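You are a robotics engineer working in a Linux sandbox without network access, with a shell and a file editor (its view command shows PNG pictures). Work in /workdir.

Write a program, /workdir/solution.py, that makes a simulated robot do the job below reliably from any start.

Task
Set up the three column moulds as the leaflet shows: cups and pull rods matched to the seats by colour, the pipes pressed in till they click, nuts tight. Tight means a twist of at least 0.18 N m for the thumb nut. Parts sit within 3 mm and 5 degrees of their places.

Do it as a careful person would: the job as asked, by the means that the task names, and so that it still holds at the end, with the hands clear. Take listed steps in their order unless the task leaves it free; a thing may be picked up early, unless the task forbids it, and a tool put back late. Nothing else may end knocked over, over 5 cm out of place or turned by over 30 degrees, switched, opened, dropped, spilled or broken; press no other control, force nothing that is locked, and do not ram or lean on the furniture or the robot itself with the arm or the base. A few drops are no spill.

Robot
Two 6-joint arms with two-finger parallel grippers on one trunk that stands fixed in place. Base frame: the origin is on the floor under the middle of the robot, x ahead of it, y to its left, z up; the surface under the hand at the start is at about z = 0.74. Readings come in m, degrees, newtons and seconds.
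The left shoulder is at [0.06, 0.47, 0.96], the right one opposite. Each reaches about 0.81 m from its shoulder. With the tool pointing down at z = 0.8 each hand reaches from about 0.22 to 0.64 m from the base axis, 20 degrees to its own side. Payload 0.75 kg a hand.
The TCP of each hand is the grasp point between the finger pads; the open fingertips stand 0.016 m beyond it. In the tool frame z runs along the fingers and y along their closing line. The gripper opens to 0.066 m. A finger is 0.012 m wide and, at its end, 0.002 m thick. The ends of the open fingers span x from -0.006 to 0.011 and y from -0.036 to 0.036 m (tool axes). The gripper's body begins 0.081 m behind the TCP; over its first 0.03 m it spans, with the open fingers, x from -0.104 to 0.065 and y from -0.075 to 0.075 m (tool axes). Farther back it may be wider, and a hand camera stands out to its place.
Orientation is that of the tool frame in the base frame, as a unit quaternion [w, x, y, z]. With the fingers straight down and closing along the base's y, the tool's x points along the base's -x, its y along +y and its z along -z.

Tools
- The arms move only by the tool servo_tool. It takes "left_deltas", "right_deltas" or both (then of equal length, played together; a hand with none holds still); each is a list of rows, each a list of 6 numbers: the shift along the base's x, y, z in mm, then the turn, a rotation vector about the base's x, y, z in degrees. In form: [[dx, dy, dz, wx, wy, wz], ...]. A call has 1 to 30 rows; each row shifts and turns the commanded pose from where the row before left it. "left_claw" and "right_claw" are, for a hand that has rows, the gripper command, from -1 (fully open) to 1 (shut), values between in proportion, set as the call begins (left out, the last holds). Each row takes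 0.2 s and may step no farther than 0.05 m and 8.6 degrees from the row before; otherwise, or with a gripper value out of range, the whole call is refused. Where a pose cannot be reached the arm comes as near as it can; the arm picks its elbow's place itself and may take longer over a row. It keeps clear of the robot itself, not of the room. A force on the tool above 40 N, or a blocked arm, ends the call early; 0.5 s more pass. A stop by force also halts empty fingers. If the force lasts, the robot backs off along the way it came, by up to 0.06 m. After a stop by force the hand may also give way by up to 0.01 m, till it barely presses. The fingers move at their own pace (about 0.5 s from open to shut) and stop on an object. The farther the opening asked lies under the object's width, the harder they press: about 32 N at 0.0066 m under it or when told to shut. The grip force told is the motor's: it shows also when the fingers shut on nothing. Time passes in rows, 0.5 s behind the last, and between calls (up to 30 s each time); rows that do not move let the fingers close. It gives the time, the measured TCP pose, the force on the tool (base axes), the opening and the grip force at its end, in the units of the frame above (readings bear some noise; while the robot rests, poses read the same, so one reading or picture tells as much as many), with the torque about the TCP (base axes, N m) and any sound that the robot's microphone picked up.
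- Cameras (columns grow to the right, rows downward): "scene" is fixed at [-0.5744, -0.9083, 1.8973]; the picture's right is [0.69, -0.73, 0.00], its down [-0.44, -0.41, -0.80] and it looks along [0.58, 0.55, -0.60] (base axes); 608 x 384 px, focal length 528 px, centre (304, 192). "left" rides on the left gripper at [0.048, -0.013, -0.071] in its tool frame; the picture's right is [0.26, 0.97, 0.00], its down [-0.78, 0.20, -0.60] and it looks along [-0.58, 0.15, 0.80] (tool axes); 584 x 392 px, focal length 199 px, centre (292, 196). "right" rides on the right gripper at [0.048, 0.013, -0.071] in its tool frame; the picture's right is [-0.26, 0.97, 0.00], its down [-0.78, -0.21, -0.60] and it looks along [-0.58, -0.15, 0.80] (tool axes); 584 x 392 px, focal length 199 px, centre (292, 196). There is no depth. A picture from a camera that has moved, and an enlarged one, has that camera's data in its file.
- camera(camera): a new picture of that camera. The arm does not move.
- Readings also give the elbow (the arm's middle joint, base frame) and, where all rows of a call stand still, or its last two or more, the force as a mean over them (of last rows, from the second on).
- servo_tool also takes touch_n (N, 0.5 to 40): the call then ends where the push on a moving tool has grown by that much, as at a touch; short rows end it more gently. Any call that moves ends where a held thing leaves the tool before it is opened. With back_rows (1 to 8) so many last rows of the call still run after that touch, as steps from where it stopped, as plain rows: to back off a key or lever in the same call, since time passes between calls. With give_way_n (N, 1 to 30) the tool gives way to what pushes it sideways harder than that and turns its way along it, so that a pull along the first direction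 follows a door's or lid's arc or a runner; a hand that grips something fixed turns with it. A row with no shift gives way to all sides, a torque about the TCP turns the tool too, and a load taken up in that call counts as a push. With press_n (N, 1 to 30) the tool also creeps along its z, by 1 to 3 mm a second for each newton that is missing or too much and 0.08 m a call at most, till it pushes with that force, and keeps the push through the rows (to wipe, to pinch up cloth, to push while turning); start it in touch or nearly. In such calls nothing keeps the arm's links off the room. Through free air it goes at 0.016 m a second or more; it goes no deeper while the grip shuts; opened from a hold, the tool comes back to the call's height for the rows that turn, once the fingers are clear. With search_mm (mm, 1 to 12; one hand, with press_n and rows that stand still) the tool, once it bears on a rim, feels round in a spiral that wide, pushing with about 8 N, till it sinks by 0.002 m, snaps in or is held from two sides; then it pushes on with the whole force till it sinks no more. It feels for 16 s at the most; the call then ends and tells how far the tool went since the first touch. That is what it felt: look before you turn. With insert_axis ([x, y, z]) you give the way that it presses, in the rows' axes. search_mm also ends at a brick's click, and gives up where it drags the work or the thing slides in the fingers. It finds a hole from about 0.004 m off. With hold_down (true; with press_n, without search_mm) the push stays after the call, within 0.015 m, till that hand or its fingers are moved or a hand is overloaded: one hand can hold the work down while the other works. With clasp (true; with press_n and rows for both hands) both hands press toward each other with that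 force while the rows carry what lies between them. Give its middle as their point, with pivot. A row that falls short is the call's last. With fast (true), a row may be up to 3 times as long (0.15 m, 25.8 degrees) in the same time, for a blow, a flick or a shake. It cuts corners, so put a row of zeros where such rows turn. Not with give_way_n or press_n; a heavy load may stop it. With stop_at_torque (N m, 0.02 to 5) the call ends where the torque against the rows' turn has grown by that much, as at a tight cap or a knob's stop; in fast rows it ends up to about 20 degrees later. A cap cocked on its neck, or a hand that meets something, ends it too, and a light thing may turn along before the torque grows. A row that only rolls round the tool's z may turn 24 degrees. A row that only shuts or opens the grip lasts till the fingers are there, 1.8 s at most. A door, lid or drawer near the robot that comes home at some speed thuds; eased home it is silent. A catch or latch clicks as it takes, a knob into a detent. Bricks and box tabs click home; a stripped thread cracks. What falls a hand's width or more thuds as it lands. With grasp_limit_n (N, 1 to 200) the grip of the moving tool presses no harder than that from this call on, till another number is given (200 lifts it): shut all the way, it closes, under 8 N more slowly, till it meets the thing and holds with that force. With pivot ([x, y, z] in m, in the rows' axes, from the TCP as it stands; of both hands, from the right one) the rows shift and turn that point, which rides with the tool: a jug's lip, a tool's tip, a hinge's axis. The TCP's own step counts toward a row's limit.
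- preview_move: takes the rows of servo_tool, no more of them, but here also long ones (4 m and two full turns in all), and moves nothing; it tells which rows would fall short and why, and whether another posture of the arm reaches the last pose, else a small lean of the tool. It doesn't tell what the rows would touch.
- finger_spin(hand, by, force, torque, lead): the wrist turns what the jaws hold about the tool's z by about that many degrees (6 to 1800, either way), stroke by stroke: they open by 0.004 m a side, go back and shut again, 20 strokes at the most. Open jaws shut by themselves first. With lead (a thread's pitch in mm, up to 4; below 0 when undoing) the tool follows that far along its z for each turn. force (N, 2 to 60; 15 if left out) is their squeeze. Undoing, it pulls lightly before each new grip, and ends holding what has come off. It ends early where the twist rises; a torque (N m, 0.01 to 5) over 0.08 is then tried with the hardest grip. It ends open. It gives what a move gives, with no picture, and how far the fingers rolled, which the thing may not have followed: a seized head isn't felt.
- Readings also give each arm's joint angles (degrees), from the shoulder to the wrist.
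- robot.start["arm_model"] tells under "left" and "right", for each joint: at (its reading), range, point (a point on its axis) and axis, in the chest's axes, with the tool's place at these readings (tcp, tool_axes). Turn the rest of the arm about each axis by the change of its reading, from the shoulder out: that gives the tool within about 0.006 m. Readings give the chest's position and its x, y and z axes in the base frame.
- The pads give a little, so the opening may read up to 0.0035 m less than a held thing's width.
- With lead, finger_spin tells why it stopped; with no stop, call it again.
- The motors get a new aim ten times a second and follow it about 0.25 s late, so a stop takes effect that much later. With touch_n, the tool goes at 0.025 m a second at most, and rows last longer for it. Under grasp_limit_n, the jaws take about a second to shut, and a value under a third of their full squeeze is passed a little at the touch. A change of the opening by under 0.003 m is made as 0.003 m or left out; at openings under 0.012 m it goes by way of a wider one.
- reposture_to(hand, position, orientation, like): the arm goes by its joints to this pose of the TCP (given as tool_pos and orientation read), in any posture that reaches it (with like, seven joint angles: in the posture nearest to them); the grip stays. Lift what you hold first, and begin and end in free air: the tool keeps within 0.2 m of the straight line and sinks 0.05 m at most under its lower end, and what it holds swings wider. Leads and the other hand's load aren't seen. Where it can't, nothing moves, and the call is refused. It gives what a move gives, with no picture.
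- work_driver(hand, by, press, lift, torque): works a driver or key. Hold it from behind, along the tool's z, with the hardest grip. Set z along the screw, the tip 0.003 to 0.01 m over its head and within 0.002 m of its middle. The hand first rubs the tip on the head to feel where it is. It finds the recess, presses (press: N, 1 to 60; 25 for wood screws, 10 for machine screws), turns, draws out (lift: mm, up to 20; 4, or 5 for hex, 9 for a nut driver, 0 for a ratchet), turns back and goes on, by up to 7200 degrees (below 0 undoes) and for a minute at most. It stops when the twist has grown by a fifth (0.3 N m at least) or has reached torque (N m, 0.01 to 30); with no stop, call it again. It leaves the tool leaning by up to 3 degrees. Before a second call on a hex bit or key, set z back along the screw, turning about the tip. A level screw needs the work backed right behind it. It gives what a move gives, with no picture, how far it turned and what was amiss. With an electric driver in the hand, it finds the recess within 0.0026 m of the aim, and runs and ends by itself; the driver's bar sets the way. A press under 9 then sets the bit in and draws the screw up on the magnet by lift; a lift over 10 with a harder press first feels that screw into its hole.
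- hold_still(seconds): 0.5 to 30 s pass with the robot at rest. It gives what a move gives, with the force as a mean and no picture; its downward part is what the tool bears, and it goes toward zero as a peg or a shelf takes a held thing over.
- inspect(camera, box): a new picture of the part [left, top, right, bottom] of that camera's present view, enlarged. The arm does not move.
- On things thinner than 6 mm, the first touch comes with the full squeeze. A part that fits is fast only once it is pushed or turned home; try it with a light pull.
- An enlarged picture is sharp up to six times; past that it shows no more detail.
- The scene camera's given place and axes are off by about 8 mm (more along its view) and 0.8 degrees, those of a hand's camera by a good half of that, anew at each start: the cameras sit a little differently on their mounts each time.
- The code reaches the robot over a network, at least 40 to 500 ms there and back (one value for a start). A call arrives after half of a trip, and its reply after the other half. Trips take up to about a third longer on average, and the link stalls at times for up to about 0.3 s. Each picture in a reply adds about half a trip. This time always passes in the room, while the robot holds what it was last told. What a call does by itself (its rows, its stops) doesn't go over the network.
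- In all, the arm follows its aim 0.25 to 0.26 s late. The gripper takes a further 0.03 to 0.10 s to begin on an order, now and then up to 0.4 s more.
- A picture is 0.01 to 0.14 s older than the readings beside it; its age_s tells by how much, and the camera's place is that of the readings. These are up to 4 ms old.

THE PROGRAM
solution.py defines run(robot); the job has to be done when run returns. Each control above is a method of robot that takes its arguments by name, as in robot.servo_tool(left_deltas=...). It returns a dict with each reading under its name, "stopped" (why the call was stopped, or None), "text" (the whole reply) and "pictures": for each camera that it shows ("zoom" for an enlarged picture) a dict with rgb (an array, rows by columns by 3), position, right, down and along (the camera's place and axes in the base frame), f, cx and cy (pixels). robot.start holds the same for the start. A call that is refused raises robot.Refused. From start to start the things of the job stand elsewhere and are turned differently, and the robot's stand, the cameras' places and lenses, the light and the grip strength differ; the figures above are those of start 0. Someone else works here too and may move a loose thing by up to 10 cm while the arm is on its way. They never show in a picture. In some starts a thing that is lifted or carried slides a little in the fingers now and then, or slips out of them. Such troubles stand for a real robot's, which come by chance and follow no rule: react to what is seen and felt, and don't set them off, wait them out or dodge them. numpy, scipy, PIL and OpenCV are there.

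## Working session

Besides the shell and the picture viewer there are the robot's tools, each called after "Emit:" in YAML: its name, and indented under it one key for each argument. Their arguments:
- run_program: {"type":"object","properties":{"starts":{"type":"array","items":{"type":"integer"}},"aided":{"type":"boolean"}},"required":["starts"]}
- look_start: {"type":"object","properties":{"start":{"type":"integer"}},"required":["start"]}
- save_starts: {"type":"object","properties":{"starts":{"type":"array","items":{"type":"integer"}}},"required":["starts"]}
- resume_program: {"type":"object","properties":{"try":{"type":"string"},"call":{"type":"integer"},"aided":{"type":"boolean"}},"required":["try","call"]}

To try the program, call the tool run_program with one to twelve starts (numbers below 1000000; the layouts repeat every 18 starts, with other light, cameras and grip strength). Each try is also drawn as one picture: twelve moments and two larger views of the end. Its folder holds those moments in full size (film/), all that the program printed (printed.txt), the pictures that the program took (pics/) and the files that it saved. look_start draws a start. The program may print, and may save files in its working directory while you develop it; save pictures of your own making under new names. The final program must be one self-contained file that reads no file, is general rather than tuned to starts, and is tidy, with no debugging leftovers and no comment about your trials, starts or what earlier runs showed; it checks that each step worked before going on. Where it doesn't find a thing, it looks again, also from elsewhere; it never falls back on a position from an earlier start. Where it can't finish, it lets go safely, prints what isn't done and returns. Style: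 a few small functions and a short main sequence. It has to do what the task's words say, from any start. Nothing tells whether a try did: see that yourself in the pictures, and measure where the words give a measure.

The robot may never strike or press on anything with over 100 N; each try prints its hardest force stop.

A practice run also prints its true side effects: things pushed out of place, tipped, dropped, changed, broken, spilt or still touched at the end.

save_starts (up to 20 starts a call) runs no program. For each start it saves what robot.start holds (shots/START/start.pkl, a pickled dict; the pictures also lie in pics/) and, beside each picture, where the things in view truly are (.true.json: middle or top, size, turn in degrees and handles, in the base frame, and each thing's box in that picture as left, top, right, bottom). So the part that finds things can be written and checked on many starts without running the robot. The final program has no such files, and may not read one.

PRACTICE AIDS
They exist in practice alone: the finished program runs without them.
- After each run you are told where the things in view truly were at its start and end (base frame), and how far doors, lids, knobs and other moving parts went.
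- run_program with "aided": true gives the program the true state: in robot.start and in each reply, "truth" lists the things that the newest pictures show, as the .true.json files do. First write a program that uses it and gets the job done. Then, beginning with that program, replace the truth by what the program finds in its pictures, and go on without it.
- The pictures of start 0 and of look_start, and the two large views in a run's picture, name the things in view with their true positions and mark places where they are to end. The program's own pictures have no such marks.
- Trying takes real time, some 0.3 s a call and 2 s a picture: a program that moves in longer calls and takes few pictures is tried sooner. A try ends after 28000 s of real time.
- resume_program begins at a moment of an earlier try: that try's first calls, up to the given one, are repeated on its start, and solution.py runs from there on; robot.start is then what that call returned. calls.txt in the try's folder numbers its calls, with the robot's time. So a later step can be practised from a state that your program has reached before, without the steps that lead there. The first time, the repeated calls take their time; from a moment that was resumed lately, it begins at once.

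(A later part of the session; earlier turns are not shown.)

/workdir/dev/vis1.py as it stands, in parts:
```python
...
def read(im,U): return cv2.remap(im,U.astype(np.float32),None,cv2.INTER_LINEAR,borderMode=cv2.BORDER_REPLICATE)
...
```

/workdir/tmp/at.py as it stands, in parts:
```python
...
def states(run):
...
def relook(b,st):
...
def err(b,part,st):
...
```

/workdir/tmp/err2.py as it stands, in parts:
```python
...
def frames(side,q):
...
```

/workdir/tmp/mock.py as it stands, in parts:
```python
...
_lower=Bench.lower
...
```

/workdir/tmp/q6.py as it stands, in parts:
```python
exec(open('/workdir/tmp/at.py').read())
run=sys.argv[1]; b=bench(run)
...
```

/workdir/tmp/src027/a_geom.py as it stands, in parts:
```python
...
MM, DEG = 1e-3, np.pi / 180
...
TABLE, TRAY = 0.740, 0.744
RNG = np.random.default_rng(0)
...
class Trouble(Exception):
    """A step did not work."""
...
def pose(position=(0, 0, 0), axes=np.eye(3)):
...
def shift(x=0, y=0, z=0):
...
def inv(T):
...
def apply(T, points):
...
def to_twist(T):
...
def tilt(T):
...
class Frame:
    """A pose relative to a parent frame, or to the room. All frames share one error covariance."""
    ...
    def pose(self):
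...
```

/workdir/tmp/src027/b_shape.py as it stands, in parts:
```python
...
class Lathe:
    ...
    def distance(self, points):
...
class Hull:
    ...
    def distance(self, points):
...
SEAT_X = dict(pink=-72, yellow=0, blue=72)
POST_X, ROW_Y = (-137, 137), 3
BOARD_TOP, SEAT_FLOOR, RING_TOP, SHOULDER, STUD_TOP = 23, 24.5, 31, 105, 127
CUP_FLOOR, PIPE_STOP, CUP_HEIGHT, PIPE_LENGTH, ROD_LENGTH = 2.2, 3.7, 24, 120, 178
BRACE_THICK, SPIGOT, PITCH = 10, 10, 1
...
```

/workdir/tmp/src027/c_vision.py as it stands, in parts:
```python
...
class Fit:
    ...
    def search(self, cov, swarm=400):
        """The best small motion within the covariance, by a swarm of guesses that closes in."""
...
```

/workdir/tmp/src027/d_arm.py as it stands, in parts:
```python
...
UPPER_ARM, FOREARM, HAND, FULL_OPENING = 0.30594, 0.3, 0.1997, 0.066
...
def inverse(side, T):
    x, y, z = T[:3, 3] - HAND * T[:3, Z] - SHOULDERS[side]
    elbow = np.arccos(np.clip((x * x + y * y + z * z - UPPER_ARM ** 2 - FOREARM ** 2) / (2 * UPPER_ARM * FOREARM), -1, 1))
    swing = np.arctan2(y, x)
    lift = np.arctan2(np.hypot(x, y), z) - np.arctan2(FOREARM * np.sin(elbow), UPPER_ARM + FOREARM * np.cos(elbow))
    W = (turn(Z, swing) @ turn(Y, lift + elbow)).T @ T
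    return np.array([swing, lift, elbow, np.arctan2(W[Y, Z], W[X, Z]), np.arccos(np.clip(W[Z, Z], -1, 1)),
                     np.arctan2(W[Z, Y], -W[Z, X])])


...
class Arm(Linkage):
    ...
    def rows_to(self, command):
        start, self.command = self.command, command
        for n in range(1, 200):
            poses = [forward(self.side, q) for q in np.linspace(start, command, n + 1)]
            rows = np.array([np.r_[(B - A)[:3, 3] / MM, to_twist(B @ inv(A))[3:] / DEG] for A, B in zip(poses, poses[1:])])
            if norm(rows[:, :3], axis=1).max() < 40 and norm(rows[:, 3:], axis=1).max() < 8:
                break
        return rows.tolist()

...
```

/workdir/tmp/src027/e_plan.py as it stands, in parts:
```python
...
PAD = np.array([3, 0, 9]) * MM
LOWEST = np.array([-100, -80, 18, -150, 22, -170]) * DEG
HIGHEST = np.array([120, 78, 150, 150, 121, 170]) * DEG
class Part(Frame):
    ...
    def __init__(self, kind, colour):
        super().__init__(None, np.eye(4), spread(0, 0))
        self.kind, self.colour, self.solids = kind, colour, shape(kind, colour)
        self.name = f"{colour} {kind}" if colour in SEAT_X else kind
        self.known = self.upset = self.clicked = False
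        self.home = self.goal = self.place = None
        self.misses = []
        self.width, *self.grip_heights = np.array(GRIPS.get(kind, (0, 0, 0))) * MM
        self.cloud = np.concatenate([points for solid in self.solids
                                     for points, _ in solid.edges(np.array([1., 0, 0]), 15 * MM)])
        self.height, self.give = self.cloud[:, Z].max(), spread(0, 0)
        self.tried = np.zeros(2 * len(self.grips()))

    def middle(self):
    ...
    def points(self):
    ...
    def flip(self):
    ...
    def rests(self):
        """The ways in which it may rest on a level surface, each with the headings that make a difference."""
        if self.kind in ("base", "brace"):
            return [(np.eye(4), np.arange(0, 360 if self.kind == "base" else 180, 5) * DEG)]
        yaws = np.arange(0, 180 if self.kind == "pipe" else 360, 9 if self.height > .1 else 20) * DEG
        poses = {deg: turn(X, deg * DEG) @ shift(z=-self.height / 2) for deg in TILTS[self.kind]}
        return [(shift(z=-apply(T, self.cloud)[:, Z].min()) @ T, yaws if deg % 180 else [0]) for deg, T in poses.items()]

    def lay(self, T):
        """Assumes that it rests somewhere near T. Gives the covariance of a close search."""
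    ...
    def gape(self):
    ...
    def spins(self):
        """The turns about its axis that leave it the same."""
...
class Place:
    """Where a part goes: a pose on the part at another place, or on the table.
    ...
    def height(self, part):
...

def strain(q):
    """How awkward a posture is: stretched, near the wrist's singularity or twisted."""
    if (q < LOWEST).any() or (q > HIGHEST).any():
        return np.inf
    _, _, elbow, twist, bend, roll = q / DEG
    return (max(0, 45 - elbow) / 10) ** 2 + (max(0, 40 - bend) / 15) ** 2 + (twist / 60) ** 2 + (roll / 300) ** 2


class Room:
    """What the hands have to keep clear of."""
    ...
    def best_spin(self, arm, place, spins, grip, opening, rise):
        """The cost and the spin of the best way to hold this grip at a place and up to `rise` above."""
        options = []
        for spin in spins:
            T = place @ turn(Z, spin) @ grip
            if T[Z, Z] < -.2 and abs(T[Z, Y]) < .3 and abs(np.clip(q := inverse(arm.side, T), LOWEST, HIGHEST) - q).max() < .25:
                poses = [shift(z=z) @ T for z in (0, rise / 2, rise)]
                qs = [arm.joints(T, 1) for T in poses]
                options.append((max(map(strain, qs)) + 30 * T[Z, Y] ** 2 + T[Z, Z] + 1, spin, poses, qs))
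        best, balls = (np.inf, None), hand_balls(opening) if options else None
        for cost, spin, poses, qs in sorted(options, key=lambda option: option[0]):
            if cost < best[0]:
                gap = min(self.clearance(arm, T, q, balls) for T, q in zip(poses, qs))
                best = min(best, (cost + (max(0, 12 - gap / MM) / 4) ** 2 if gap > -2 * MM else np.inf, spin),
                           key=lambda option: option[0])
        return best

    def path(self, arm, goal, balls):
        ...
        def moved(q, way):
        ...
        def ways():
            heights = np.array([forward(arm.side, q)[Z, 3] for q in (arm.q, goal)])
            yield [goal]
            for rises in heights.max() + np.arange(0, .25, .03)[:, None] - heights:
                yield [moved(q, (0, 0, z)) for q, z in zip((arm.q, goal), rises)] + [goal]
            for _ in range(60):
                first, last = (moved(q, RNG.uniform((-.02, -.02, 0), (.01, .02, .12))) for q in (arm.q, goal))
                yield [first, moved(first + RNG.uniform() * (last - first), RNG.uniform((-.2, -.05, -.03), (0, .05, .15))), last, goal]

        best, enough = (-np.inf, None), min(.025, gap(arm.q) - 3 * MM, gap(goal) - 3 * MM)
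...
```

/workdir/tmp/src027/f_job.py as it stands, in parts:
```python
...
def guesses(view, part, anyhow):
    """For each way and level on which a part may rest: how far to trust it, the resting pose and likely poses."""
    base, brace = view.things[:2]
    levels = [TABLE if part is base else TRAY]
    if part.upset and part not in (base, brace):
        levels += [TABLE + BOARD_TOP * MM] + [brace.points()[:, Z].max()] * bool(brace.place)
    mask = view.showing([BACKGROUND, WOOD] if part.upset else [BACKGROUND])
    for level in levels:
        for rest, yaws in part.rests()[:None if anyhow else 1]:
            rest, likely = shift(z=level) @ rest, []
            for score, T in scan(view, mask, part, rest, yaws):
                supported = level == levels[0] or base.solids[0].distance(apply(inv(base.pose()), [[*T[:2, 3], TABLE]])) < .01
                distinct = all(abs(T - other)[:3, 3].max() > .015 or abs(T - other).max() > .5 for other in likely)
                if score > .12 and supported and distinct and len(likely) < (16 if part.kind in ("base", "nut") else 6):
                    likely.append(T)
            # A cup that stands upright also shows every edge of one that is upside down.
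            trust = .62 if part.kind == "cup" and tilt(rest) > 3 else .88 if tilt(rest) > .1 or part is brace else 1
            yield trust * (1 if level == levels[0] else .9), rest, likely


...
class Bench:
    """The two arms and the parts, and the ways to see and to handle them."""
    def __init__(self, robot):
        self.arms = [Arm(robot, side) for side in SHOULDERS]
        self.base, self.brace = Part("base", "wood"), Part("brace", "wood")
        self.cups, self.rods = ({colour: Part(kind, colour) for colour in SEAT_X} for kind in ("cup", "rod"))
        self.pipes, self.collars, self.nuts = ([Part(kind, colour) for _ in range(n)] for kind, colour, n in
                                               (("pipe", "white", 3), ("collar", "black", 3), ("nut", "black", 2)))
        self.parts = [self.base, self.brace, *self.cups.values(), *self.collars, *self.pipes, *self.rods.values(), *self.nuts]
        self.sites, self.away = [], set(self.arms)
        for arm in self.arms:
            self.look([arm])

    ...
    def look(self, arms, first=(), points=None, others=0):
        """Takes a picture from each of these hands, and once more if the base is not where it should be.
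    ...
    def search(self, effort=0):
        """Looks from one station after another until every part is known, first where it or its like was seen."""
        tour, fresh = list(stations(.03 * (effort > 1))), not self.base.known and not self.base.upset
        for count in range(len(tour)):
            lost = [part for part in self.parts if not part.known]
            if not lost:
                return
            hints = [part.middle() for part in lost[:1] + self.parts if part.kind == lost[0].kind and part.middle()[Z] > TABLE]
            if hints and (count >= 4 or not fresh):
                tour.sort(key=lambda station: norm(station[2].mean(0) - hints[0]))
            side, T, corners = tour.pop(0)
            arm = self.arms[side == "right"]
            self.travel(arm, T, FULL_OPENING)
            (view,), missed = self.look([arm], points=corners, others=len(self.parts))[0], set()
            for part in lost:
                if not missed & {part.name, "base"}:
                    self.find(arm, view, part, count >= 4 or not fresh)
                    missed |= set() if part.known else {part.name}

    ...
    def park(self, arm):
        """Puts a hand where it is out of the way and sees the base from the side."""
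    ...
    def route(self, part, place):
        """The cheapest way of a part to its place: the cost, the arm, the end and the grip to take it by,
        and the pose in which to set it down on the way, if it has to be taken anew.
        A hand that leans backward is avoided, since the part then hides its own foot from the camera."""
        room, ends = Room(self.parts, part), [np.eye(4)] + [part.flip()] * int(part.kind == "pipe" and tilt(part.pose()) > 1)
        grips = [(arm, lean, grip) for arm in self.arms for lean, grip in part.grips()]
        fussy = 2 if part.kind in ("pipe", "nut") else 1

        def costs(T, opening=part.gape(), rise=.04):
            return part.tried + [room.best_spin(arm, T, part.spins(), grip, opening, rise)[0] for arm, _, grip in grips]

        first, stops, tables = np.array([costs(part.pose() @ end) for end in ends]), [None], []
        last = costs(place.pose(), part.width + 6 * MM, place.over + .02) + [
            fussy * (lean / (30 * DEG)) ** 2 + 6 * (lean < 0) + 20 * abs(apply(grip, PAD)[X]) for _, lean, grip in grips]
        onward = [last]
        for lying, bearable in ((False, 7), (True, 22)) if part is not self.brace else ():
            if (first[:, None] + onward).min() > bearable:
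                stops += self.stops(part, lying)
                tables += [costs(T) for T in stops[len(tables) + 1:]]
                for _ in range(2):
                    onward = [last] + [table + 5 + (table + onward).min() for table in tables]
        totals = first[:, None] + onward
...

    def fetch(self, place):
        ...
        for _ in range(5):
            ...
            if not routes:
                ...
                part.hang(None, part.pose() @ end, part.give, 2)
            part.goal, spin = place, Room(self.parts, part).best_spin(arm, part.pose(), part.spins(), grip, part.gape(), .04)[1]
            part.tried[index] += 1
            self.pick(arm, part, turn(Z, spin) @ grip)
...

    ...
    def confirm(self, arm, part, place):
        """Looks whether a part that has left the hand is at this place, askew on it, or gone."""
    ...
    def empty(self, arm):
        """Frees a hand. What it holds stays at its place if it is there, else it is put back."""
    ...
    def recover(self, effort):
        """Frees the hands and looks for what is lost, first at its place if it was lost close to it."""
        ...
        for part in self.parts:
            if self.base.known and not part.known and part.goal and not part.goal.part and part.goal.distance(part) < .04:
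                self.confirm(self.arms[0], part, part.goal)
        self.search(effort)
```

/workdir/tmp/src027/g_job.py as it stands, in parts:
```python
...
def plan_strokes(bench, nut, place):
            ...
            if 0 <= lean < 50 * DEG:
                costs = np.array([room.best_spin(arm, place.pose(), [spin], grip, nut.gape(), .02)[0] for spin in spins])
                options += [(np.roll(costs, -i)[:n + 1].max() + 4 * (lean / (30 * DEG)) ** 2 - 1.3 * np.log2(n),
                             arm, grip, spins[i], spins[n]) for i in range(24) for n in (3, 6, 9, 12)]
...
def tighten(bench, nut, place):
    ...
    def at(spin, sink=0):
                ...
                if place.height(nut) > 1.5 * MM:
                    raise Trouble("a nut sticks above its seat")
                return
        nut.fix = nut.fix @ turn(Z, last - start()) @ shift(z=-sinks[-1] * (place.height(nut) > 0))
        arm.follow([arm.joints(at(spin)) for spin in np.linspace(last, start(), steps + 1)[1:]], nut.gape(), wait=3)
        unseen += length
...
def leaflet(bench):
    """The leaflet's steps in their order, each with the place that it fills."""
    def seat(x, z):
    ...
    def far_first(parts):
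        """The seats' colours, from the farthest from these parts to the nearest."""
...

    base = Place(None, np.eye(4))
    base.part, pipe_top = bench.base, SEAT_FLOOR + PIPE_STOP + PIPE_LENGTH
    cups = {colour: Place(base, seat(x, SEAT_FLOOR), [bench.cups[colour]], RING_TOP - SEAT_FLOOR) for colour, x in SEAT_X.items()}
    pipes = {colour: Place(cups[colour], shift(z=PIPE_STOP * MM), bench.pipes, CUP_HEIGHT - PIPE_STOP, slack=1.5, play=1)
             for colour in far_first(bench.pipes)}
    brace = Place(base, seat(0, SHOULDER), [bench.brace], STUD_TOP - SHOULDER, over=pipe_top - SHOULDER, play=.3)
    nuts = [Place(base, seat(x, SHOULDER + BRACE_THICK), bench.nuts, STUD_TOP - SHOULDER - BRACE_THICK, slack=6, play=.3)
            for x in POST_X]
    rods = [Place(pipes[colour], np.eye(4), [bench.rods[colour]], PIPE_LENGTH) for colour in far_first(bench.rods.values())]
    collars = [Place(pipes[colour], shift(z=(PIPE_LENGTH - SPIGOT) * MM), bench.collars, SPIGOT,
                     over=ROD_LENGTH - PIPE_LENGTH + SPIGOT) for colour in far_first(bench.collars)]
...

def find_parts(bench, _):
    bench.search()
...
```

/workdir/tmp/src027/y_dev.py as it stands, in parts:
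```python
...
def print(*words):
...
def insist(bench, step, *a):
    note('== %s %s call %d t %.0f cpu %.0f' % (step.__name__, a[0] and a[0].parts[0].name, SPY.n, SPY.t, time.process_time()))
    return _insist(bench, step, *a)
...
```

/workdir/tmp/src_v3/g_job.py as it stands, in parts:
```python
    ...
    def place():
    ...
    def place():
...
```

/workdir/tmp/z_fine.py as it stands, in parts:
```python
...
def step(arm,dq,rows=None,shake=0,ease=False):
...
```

```bash
cd /workdir; python3 - <<'E'
def sub(path, old, new):
    s=open(path).read(); assert s.count(old)==1,(path,old,s.count(old)); open(path,'w').write(s.replace(old,new))
A,B,C,D,P,F,G=['src/'+n for n in 'a_geom.py b_shape.py c_vision.py d_arm.py e_plan.py f_job.py g_job.py'.split()]
sub(D,'''    elbow = np.arccos(np.clip((x * x + y * y + z * z - UPPER_ARM ** 2 - FOREARM ** 2) / (2 * UPPER_ARM * FOREARM), -1, 1))
    swing = np.arctan2(y, x)
''','''    cos = (x * x + y * y + z * z - UPPER_ARM ** 2 - FOREARM ** 2) / (2 * UPPER_ARM * FOREARM)
    swing, elbow = np.arctan2(y, x), np.arccos(np.clip(cos, -1, 1))
''')
sub(D,'''            rows = np.array([np.r_[(B - A)[:3, 3] / MM, to_twist(B @ inv(A))[3:] / DEG] for A, B in zip(poses, poses[1:])])
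''','''            rows = np.array([np.r_[(B - A)[:3, 3] / MM, to_twist(B @ inv(A))[3:] / DEG]
                             for A, B in zip(poses, poses[1:])])
''')
sub(P,'''        return [(shift(z=-apply(T, self.cloud)[:, Z].min()) @ T, yaws if deg % 180 else [0]) for deg, T in poses.items()]
''','''        return [(shift(z=-apply(T, self.cloud)[:, Z].min()) @ T, yaws if deg % 180 else [0])
                for deg, T in poses.items()]
''')
sub(P,'''            if T[Z, Z] < -.2 and abs(T[Z, Y]) < .3 and abs(np.clip(q := inverse(arm.side, T), LOWEST, HIGHEST) - q).max() < .25:
''','''            if T[Z, Z] < -.2 and abs(T[Z, Y]) < .3 and beyond_limits(inverse(arm.side, T)) < .25:
''')
sub(P,'''def strain(q):
    """How awkward a posture is: stretched, near the wrist's singularity or twisted."""
    if (q < LOWEST).any() or (q > HIGHEST).any():
''','''def beyond_limits(q):
    return abs(np.clip(q, LOWEST, HIGHEST) - q).max()


def strain(q):
    """How awkward a posture is: stretched, near the wrist's singularity or twisted."""
    if beyond_limits(q):
''')
sub(P,'''                yield [first, moved(first + RNG.uniform() * (last - first), RNG.uniform((-.2, -.05, -.03), (0, .05, .15))), last, goal]
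''','''                between = first + RNG.uniform() * (last - first)
                yield [first, moved(between, RNG.uniform((-.2, -.05, -.03), (0, .05, .15))), last, goal]
''')
sub(F,'''                supported = level == levels[0] or base.solids[0].distance(apply(inv(base.pose()), [[*T[:2, 3], TABLE]])) < .01
''','''                below = apply(inv(base.pose()), [[*T[:2, 3], TABLE]])
                supported = level == levels[0] or base.solids[0].distance(below) < .01
''')
sub(F,'''        self.parts = [self.base, self.brace, *self.cups.values(), *self.collars, *self.pipes, *self.rods.values(), *self.nuts]
''','''        self.parts = [self.base, self.brace, *self.cups.values(), *self.collars, *self.pipes,
                      *self.rods.values(), *self.nuts]
''')
sub(F,'''            hints = [part.middle() for part in lost[:1] + self.parts if part.kind == lost[0].kind and part.middle()[Z] > TABLE]
''','''            hints = [part.middle() for part in lost[:1] + self.parts
                     if part.kind == lost[0].kind and part.middle()[Z] > TABLE]
''')
sub(F,'''        room, ends = Room(self.parts, part), [np.eye(4)] + [part.flip()] * int(part.kind == "pipe" and tilt(part.pose()) > 1)
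''','''        room = Room(self.parts, part)
        ends = [np.eye(4), part.flip()] if part.kind == "pipe" and tilt(part.pose()) > 1 else [np.eye(4)]
''')
sub(F,'''        last = costs(place.pose(), part.width + 6 * MM, place.over + .02) + [
            fussy * (lean / (30 * DEG)) ** 2 + 6 * (lean < 0) + 20 * abs(apply(grip, PAD)[X]) for _, lean, grip in grips]
''','''        last = costs(place.pose(), part.width + 6 * MM, place.over + .02)
        last += [fussy * (lean / (30 * DEG)) ** 2 + 6 * (lean < 0) + 20 * abs(apply(grip, PAD)[X])
                 for _, lean, grip in grips]
''')
sub(F,'''            part.goal, spin = place, Room(self.parts, part).best_spin(arm, part.pose(), part.spins(), grip, part.gape(), .04)[1]
''','''            _, spin = Room(self.parts, part).best_spin(arm, part.pose(), part.spins(), grip, part.gape(), .04)
            part.goal = place
''')
sub(F,'''"""Rubs the held nut on its stud in widening circles, led against the arm's drift, till it sinks to this height."""''',
'''"""Rubs the held nut on its stud in widening circles, led against the arm's drift, till it sinks this far."""''')
sub(F,'''            if self.base.known and not part.known and part.goal and not part.goal.part and part.goal.distance(part) < .04:
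                self.confirm(self.arms[0], part, part.goal)
''','''            place = part.goal
            if self.base.known and not part.known and place and not place.part and place.distance(part) < .04:
                self.confirm(self.arms[0], part, place)
''')
sub(G,'''                costs = np.array([room.best_spin(arm, place.pose(), [spin], grip, nut.gape(), .02)[0] for spin in spins])
''','''                costs = [room.best_spin(arm, place.pose(), [spin], grip, nut.gape(), .02)[0] for spin in spins]
''')
sub(G,'''    cups = {colour: Place(base, seat(x, SEAT_FLOOR), [bench.cups[colour]], RING_TOP - SEAT_FLOOR) for colour, x in SEAT_X.items()}
    pipes = {colour: Place(cups[colour], shift(z=PIPE_STOP * MM), bench.pipes, CUP_HEIGHT - PIPE_STOP, slack=1.5, play=1)
             for colour in far_first(bench.pipes)}
''','''    cups = {colour: Place(base, seat(x, SEAT_FLOOR), [bench.cups[colour]], RING_TOP - SEAT_FLOOR)
            for colour, x in SEAT_X.items()}
    pipes = {colour: Place(cups[colour], shift(z=PIPE_STOP * MM), bench.pipes, CUP_HEIGHT - PIPE_STOP,
                           slack=1.5, play=1) for colour in far_first(bench.pipes)}
''')
sub(G,'''    nuts = [Place(base, seat(x, SHOULDER + BRACE_THICK), bench.nuts, STUD_TOP - SHOULDER - BRACE_THICK, slack=6, play=.3)
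            for x in POST_X]
    rods = [Place(pipes[colour], np.eye(4), [bench.rods[colour]], PIPE_LENGTH) for colour in far_first(bench.rods.values())]
''','''    nuts = [Place(base, seat(x, brace_top), bench.nuts, STUD_TOP - brace_top, slack=6, play=.3) for x in POST_X]
    rods = [Place(pipes[colour], np.eye(4), [bench.rods[colour]], PIPE_LENGTH)
            for colour in far_first(bench.rods.values())]
''')
sub(G,'''    base = Place(None, np.eye(4))
    base.part, pipe_top = bench.base, SEAT_FLOOR + PIPE_STOP + PIPE_LENGTH
''','''    pipe_top, brace_top = SEAT_FLOOR + PIPE_STOP + PIPE_LENGTH, SHOULDER + BRACE_THICK
    base = Place(None, np.eye(4))
    base.part = bench.base
''')
s=open(G).read(); s=s[:s.index('def find_parts')]+'''def find_parts(bench):
    bench.search()
    if not bench.base.known:
        raise Trouble("the base is not in sight")


def withdraw(bench):
    """Takes the hands away and looks the stand over from both sides."""
    for arm in list(bench.away):
        if arm.held:
            bench.empty(arm)
        bench.park(arm)
    stand = np.r_[bench.base.points(), bench.base.points() + [0, 0, .1]]
    for part, fit in bench.look(bench.arms, points=stand, others=len(bench.parts))[1].items():
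        if fit.count > 40 and fit.quality < .2:
            part.place = None


def insist(bench, step, *place):
    """Does a step and tells whether it worked.
    After any trouble it frees the hands, looks for what is lost and goes again."""
    for effort in range(9):
        try:
            if effort:
                bench.recover(effort)
            step(bench, *place)
            return True
        except Exception as trouble:
            print(f"{type(trouble).__name__}: {trouble}")
    return False


def report(bench, finished):
    undone = [f"a {part.name} is not in place" for part in bench.parts[1:] if not part.place]
    undone += ["a pipe was not heard to click" for pipe in bench.pipes if pipe.place and not pipe.clicked]
    if not finished and not undone:
        undone = ["the last step did not work"]
    print("Not done: " + "; ".join(undone) if undone else "The three moulds are set up.")


def run(robot):
    bench = Bench(robot)
    finished = insist(bench, find_parts) and all(insist(bench, step, place) for step, place in leaflet(bench))
    insist(bench, withdraw)
    report(bench, finished)
'''
open(G,'w').write(s)
sub('src/y_dev.py',"a[0] and a[0].parts[0].name","a and a[0].parts[0].name")
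E
./build; awk 'length>120{print FNR": "$0}' solution.py | cut -c1-170; cat tmp/mock.py | head -70
```

```text
# kinematic mock: no vision, no contact. Catches code errors and planning failures.
import sys,json,pickle,time,os
os.makedirs('/workdir/tmp/m%s'%sys.argv[1],exist_ok=True);os.chdir('/workdir/tmp/m%s'%sys.argv[1]);exec(open('/workdir/solution.py').read())
class Mock:
    Refused=RuntimeError
    def __init__(s,st):
        s.start=pickle.load(open(f'/workdir/shots/{st}/start.pkl','rb'));s.t=0;s.n=0
        s.T={k:forward(k,inverse(k,read_pose(s.start,k))+SAG) for k in SHOULDERS};s.o=dict(left=.066,right=.066)
    def servo_tool(s,**k):
        r=dict(stopped=None,text='',heard='snap' if s.n%9 else '');s.n+=1
        for side in SHOULDERS:
            for row in k.get(side+'_deltas',[]):
                assert norm(row[:3])<50 and norm(row[3:])<8.6
                T=s.T[side];s.T[side]=pose(T[:3,3]+np.array(row[:3])*MM,from_twist(np.r_[0,0,0,np.array(row[3:])*DEG])[:3,:3]@T[:3,:3]);s.t+=.2
            b=SPY.bench;arm=b.arms[side=='right'];q=inverse(side,s.T[side])-SAG
            q-=np.clip(arm.command-SAG-arm.goal,-PLAY,PLAY) if hasattr(arm,'goal') else 0
            T=forward(side,q);near=min(b.parts,key=lambda p:norm(apply(p.pose(),[0,0,p.grip_heights[0]])-T[:3,3])-.07*(p.kind=='brace' and not p.place))
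            if side+'_deltas' in k and ((q<LOWEST-.05)|(q>HIGHEST+.05)).any(): OUT[-1]=OUT[-1].rstrip('!')+'!'
            if side+'_claw' in k:
                assert -1<=k[side+'_claw']<=1
                s.o[side]=(1-k[side+'_claw'])/2*.066 or near.width-MM
            tq=-.5*(near.kind=='nut' and near.place is not None and near.place.height(near)<.6*MM)*T[:3,Z]
            r.update({side+'_tool_pos':T[:3,3],side+'_orientation':np.roll(Rotation.from_matrix(T[:3,:3]).as_quat(),1),side+'_opening':s.o[side],side+'_force':[0,0,0],side+'_torque':tq.tolist(),side+'_gripper_force':30})
        s.t+=.7;r['t']=s.t;return r
class F: quality=.8;count=100;merit=lambda:.8
def look(self,arms,first=(),points=None,others=0):
    SPY.bench=self;SPY.r.t+=len(arms);return [None]*len(arms),{p:F for p in self.parts if p.known}
Bench.look=look
def find(self,arm,view,part,anyhow):
    for t in THINGS:
        if t['name'].split()[-1]==part.kind and (part.colour not in SEAT_X or part.colour in t['name']):
            THINGS.remove(t);part.lay(true_pose(t));part.known=True;return
    if part.kind=='rod': part.lay(shift(.6,-.4,TRAY));part.known=True
Bench.find=find
_lower=Bench.lower
def lower(arm,place,z): return _lower(arm,place,max(z,place.slack*(arm.held.kind=='nut')))
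Bench.lower=staticmethod(lower)
_path=Room.path
def path(self,arm,goal,balls):
    P=_path(self,arm,goal,balls);g=min(self.clearance(arm,arm.true_pose(q),q,balls) for a,b in zip([arm.q]+P,P) for q in np.linspace(a,b,20))
    if g<.004: OUT.append('GAP%.0f(%.0f,%.0f)'%tuple(1000*x for x in (g,self.clearance(arm,arm.true_pose(arm.q),arm.q,balls),self.clearance(arm,arm.true_pose(goal),goal,balls))))
    return P
Room.path=path
_note=note
def note(*w):
    if w[0]=='fetch': OUT.append('%s:%s%s(%.0f)'%(w[1].split()[-1][:2],w[3] and '%s%.0f'%(w[3][0][0],w[3][1]),'R'*bool(w[4]),w[2]))
    if w[0]=='strokes': OUT.append('[%s%.0f/%.0f(%.0f)]'%(w[2][0],w[3],w[4],w[1]))
    _note(*w)
for st in map(int,sys.argv[1:]) if __name__=='__main__' else []:
    Frame.frames,Frame.cov=[],np.zeros((0,0));t0=time.time();OUT=['']
    THINGS=json.load(open(f'/workdir/shots/{st%18}/pics/000_scene.true.json'))['things']
    m=Mock(st);run(m);builtins.print(st,' '.join(OUT),'t%.0f cpu%.0f'%(m.t,time.time()-t0))
```

```bash
cd /workdir; python3 - <<'E'
def sub(path, old, new):
    s=open(path).read(); assert s.count(old)==1,(path,old,s.count(old)); open(path,'w').write(s.replace(old,new))
A,B,C,D,P,F,G=['src/'+n for n in 'a_geom.py b_shape.py c_vision.py d_arm.py e_plan.py f_job.py g_job.py'.split()]
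sub(P,'self.known = self.upset = self.clicked = False','self.known = self.upset = self.clicked = self.tight = False')
sub(G,'''                    raise Trouble("a nut sticks above its seat")
                return
''','''                    raise Trouble("a nut sticks above its seat")
                nut.tight = True
                return
''')
sub(G,'''def report(bench, finished):''','def report(bench):')
sub(G,'''    if not finished and not undone:
        undone = ["the last step did not work"]
''','''    undone += ["a nut is not tight" for nut in bench.nuts if nut.place and not nut.tight]
''')
sub(G,'''    finished = insist(bench, find_parts) and all(insist(bench, step, place) for step, place in leaflet(bench))
    insist(bench, withdraw)
    report(bench, finished)
''','''    if insist(bench, find_parts):
        for step, place in leaflet(bench):
            if not insist(bench, step, place):
                break
    insist(bench, withdraw)
    report(bench)
''')
# mock: every third nut lowering is blocked, so that the rub runs
sub('tmp/mock.py',"def lower(arm,place,z): return _lower(arm,place,max(z,place.slack*(arm.held.kind=='nut')))",
"""def lower(arm,place,z):
    blocked=arm.held.kind=='nut' and place.on and int(sys.argv[1])%2
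    return _lower(arm,place,place.entry if blocked else max(z,place.slack*(arm.held.kind=='nut')))""")
E
tmp/mk; cat > tmp/q7.py <<'E'
exec(open('/workdir/tmp/at.py').read())
run=sys.argv[1]; b=bench(run)
for st in states(run):
    if 240<st['n']<335 and st['first']:
        v,f=relook(b,st); fit=f.get(b.brace)
        if fit: print(st['n'],st['who'][:3],round(fit.quality,2),[o.count for o in fit.outlines],err(b,b.brace,st),st['fits'].get(Frame.frames.index(b.brace)))
    if st['n']>335: break
E
python3 tmp/q7.py 027_start59 2>&1 | tail -20
```

```text
The three moulds are set up.
0  cu:r24(2) cu:r12(0) cu:r12(0) pi:l0R(5) GAP1(3,33) pi:r12(0) pi:l36(4) pi:l48(7) GAP4(4,25) br:r0(4) nu:r0R(6) nu:l12(1) [l12/90(-1)] nu:r0(1) [r0/90(-3)] ro:r48(4) ro:r36(2) ro:r24(1) co:l0R(6) co:r12(1) co:l48(6) co:l24(2) t1327 cpu53
The three moulds are set up.
1  cu:r24(1) cu:r12(0) cu:r12(0) pi:l24R(5) pi:r0(0) pi:l12R(5) pi:r12(0) pi:l36(4) br:r12(2) nu:l36(7) [l24/45(2)] nu:r0(1) [r0/90(-3)] ro:r36(3) ro:r36(2) ro:r24(1) co:r36(3) co:l12R(8) co:r24(3) co:l48(5) t1419 cpu40
The three moulds are set up.
2  cu:r24(1) cu:r12(0) cu:r12(0) pi:l12R(5) pi:r12(0) pi:l12R(5) pi:r12(0) pi:l36(4) br:r12(2) nu:r36(8) [l24/45(2)] nu:r0(1) [r0/90(-3)] ro:r36(3) ro:r24(2) ro:r24(1) co:r36(3) co:l12R(8) co:r24(3) co:l48(5) t1419 cpu46
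The three moulds are set up.
3  cu:r24(1) cu:r12(0) cu:r12(0) pi:l12R(5) pi:r12(0) pi:l12R(6) pi:r12(1) pi:l36(6) br:r12(2) nu:r48(8) [l24/45(3)] nu:r0(1) [r0/90(-3)] ro:r36(4) ro:r36(2) ro:r24(1) co:r36(3) co:r48(8) co:l48(6) t1385 cpu54
The three moulds are set up.
4  cu:r36(3) cu:r24(1) cu:r12(1) pi:l12R(5) pi:r12(0) pi:l48(7) pi:l36(4) br:r24(3) nu:l24(3) [l24/45(2)] nu:r0(1) [r0/90(-3)] ro:r48(6) ro:r36(3) ro:r24(1) co:l0R(6) co:r24(1) co:l60(8) co:l36(4) t1371 cpu46
The three moulds are set up.
5  cu:l12(1) cu:l24(1) cu:r36(5) pi:l36(4) pi:l24(2) pi:l12(1) br:r60(14) nu:l24(3) [l0/90(-2)] nu:r12(2) [r12/45(0)] ro:r24R(7) ro:l36(2) ro:r60(8) ro:r48(4) co:l48(5) co:l36(5) co:l24(2) t1374 cpu34
The three moulds are set up.
6  cu:r24(2) cu:r24(1) cu:r12(1) pi:l12R(6) pi:r12(1) pi:l12R(7) pi:r24(2) pi:l48(7) br:r12(18) GAP-0(40,-0) GAP-0(-0,24) nu:r0R(10) nu:l36(5) [l36/45(6)] nu:r12(1) [r0/90(-2)] ro:r48(5) ro:r36(3) ro:r36(2) co:l12R(7) co:r24(1) co:r48(8) co:l48(6) t1436 cpu46
The three moulds are set up.
7  cu:r24(1) cu:r12(0) cu:r12(0) pi:l24R(5) pi:r0(0) pi:l12R(5) pi:r12(0) pi:l48(7) GAP0(1,25) br:r0(2) nu:l24(4) [l24/45(3)] nu:r0(1) [r0/90(-3)] ro:r36(4) ro:r36(2) ro:r24(1) co:r36(3) co:l12R(8) co:r24(3) co:l48(5) t1411 cpu45
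The three moulds are set up.
8  cu:l24(1) cu:r24(1) cu:r36(4) pi:l0R(5) pi:r12(0) pi:l36(4) pi:l24(2) br:r24(4) nu:l12(1) [l12/90(-1)] nu:r0(2) [r0/90(-3)] ro:r12R(7) ro:l36(2) ro:r48(4) ro:r36(2) co:l0R(6) co:r24(1) co:l48(6) co:l24(2) t1339 cpu46
The three moulds are set up.
9  cu:r24(1) cu:r12(0) cu:r12(0) pi:l12R(5) pi:r12(0) pi:l12R(6) pi:r12(1) pi:l36(5) br:r12(2) nu:r0R(9) nu:l24(4) [l24/45(4)] nu:r0(1) [r0/90(-3)] ro:r48(5) ro:r36(2) ro:r24(1) co:r36(3) co:l12R(9) co:r24(4) co:l48(5) t1446 cpu47
The three moulds are set up.
10  cu:r12(0) cu:r0(0) cu:r12(0) pi:l24R(5) pi:r0(0) pi:l12R(5) pi:r12(0) pi:l48(11) GAP1(1,23) br:r0(1) nu:l36(7) [l24/45(2)] nu:r0(1) [r0/90(-3)] ro:r36(2) ro:r24(1) ro:r24(1) co:r36(4) co:l12R(7) co:r12(2) co:l48(5) t1429 cpu50
The three moulds are set up.
11  cu:r24(1) cu:r12(0) cu:r12(0) pi:l24R(5) pi:r0(0) pi:l12R(5) pi:r12(0) pi:l48(7) br:r0(2) nu:l48(10) [l36/45(5)] nu:r0(1) [r0/90(-3)] ro:r48(5) ro:r36(2) ro:r24(1) co:r24(2) co:r48(7) co:l48(5) t1379 cpu49
The three moulds are set up.
12  cu:r24(1) cu:r12(0) cu:r12(0) pi:l24R(5) GAP1(4,33) pi:r0(0) pi:l12R(5) pi:r12(0) pi:l48(10) br:r0(2) nu:r-12R(8) nu:l24(3) [l24/45(2)] nu:r0(1) [r0/90(-3)] ro:r36(4) ro:r36(2) ro:r24(1) co:r36(3) co:l12R(8) co:r24(3) co:l48(6) t1449 cpu61
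The three moulds are set up.
13  cu:r24(1) cu:r12(0) cu:r12(0) pi:l12R(5) pi:r0(0) pi:l36(4) pi:l12(1) br:r0(2) nu:l24(5) [l0/90(-3)] nu:r0(1) [r0/90(-3)] ro:r48(4) ro:r36(2) ro:r24(1) co:r36(6) co:l48(6) co:l24(2) t1264 cpu33
The three moulds are set up.
14  cu:r24(1) cu:r12(0) cu:r12(0) pi:l12R(5) pi:r12(0) pi:l12R(6) pi:r12(1) pi:l36(7) br:r12(2) nu:r0R(10) nu:l24(5) [l36/45(6)] nu:r0(1) [r0/90(-3)] ro:r48(5) ro:r36(2) ro:r24(1) co:r36(3) co:l12R(9) co:r24(4) co:l48(6) t1448 cpu40
The three moulds are set up.
15  cu:r24(1) cu:r12(0) cu:r12(0) pi:l24R(5) pi:r0(0) pi:l12R(5) pi:r12(0) pi:l36(4) br:r12(2) nu:r-12R(8) nu:l24(3) [l24/45(2)] nu:r0(1) [r0/90(-3)] ro:r36(4) ro:r36(2) ro:r24(1) co:r36(5) co:l12R(8) co:r24(3) co:l36(5) t1449 cpu45
The three moulds are set up.
16  cu:l12(0) cu:l12(0) cu:l24(3) pi:l36(4) pi:l24(2) pi:l12(0) br:r60(13) nu:l12(1) [l0/90(-3)] nu:r12(2) [r12/45(0)] ro:r24R(6) ro:l24(1) ro:r12R(7) ro:l36(2) ro:r48(5) co:l48(5) co:l24(5) co:l12(1) t1376 cpu37
The three moulds are set up.
17  cu:r24(1) cu:r12(0) cu:r12(0) pi:l24R(5) pi:r0(0) pi:l12R(6) pi:r12(1) pi:l48(7) br:r0(3) nu:l36(7) [l36/45(6)] nu:r0(1) [r0/90(-3)] ro:r48(4) ro:r36(2) ro:r24(1) co:r36(3) co:r48(8) co:l48(6) t1390 cpu48
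244 ['approach', 'pick', 'fetch'] 0.81 [330] [ 1.1 -0.5  0.7] (np.float64(0.812441873516366), 331)
246 ['approach', 'pick', 'fetch'] 0.75 [338] [ 3.1 -0.8  0.8] (np.float64(0.7473049386970639), 338)
254 ['watch', 'sight', 'take_to'] 0.68 [545] [ 1.2 -1.1 -0.2] (0.0, 820)
256 ['watch', 'sight', 'take_to'] 0.68 [540] [ 0.7 -0.3  0.6] (0.0, 814)
260 ['watch', 'set_down', 'empty'] 0.93 [264] [1.3 0.1 1.1] (np.float64(0.5002625271447411), 545)
266 ['watch', 'confirm', 'release'] 0.61 [310, 381] [0.9 3.5 3.7] (np.float64(0.7817641273788047), 696)
268 ['approach', 'pick', 'fetch'] 0.78 [330] [ 2.  -0.2  1.3] (np.float64(0.7662433544969127), 330)
270 ['approach', 'pick', 'fetch'] 0.72 [344] [ 1.4 -0.   1.3] (np.float64(0.7326306411909236), 345)
280 ['watch', 'sight', 'take_to'] 0.69 [554] [-0.6  0.7  1.1] (np.float64(0.7140432035311427), 923)
283 ['watch', 'sight', 'hover'] 0.76 [567] [0.4 0.5 0.9] (np.float64(0.760388823380034), 923)
294 ['watch', 'sight', 'hover'] 0.76 [578] [-0.1  0.7  0.9] (np.float64(0.7674684932537611), 923)
309 ['watch', 'sight', 'hover'] 0.77 [576] [0.1 0.8 0.5] (np.float64(0.7652064167983132), 923)
319 ['watch', 'sight', 'hover'] 0.63 [407] [ 0.1 -0.   0.2] (np.float64(0.650466414939975), 555)
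325 ['watch', 'sight', 'enter'] 0.72 [319] [-0.1  0.4  1. ] (np.float64(0.658951893769546), 417)
330 ['watch', 'confirm', 'release'] 0.74 [137, 400] [ 0.6 -0.2  0.4] (np.float64(0.7368654482794603), 543)
```

```bash
cd /workdir; ./build; cp solution.py tmp/clean.py; cat tmp/clean.py src/y_dev.py > solution.py; timeout 200 python3 tmp/mock.py 3 2>&1 | cut -c1-300 | head -5; ./build; cmp solution.py tmp/clean.py; grep -nE "note\(|UNITS|open\(|truth|pickle" solution.py; wc solution.py; head -22 solution.py; tail -55 solution.py; rm -rf tmp/src028; cp -r src tmp/src028; cp solution.py tmp/src028/clean.txt; df -h /workdir | tail -1
```

```text
The three moulds are set up.
3  t1394 cpu43
 1638 10472 81872 solution.py
"""Sets up the three column moulds: cups, pipes, brace, thumb nuts, pull rods and collars.

Parts are found by fitting edge models to the hand cameras' pictures. One Kalman filter holds the
poses of all parts together with the errors of the arms and cameras, so every picture also
calibrates the robot. Lengths are in metres and angles in radians, but shapes are given in mm.
"""
import os

os.environ["OMP_NUM_THREADS"] = os.environ["OPENBLAS_NUM_THREADS"] = "1"  # All matrices are small.

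import cv2
import numpy as np
from scipy.linalg import block_diag
from scipy.spatial import ConvexHull
from scipy.spatial.distance import cdist
from scipy.spatial.transform import Rotation

MM, DEG = 1e-3, np.pi / 180
X, Y, Z = 0, 1, 2
TABLE, TRAY = 0.740, 0.744
RNG = np.random.default_rng(0)
norm = np.linalg.norm
            for colour in far_first(bench.rods.values())]
    collars = [Place(pipes[colour], shift(z=(PIPE_LENGTH - SPIGOT) * MM), bench.collars, SPIGOT,
                     over=ROD_LENGTH - PIPE_LENGTH + SPIGOT) for colour in far_first(bench.collars)]
    stages = ((put_in, cups.values()), (put_pipe, pipes.values()), (put_brace, [brace]), (put_nut, nuts),
              (put_in, rods), (put_in, collars))
    return [(step, place) for step, places in stages for place in places]


def find_parts(bench):
    bench.search()
    if not bench.base.known:
        raise Trouble("the base is not in sight")


def withdraw(bench):
    """Takes the hands away and looks the stand over from both sides."""
    for arm in list(bench.away):
        if arm.held:
            bench.empty(arm)
        bench.park(arm)
    stand = np.r_[bench.base.points(), bench.base.points() + [0, 0, .1]]
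    for part, fit in bench.look(bench.arms, points=stand, others=len(bench.parts))[1].items():
        if fit.count > 40 and fit.quality < .2:
            part.place = None


def insist(bench, step, *place):
    """Does a step and tells whether it worked.
    After any trouble it frees the hands, looks for what is lost and goes again."""
    for effort in range(9):
        try:
            if effort:
                bench.recover(effort)
            step(bench, *place)
            return True
        except Exception as trouble:
            print(f"{type(trouble).__name__}: {trouble}")
    return False


def report(bench):
    undone = [f"a {part.name} is not in place" for part in bench.parts[1:] if not part.place]
    undone += ["a pipe was not heard to click" for pipe in bench.pipes if pipe.place and not pipe.clicked]
    undone += ["a nut is not tight" for nut in bench.nuts if nut.place and not nut.tight]
    print("Not done: " + "; ".join(undone) if undone else "The three moulds are set up.")


def run(robot):
    bench = Bench(robot)
    if insist(bench, find_parts):
        for step, place in leaflet(bench):
            if not insist(bench, step, place):
                break
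    insist(bench, withdraw)
    report(bench)
/dev/vda        252G  7.8G   74G  10% /
```

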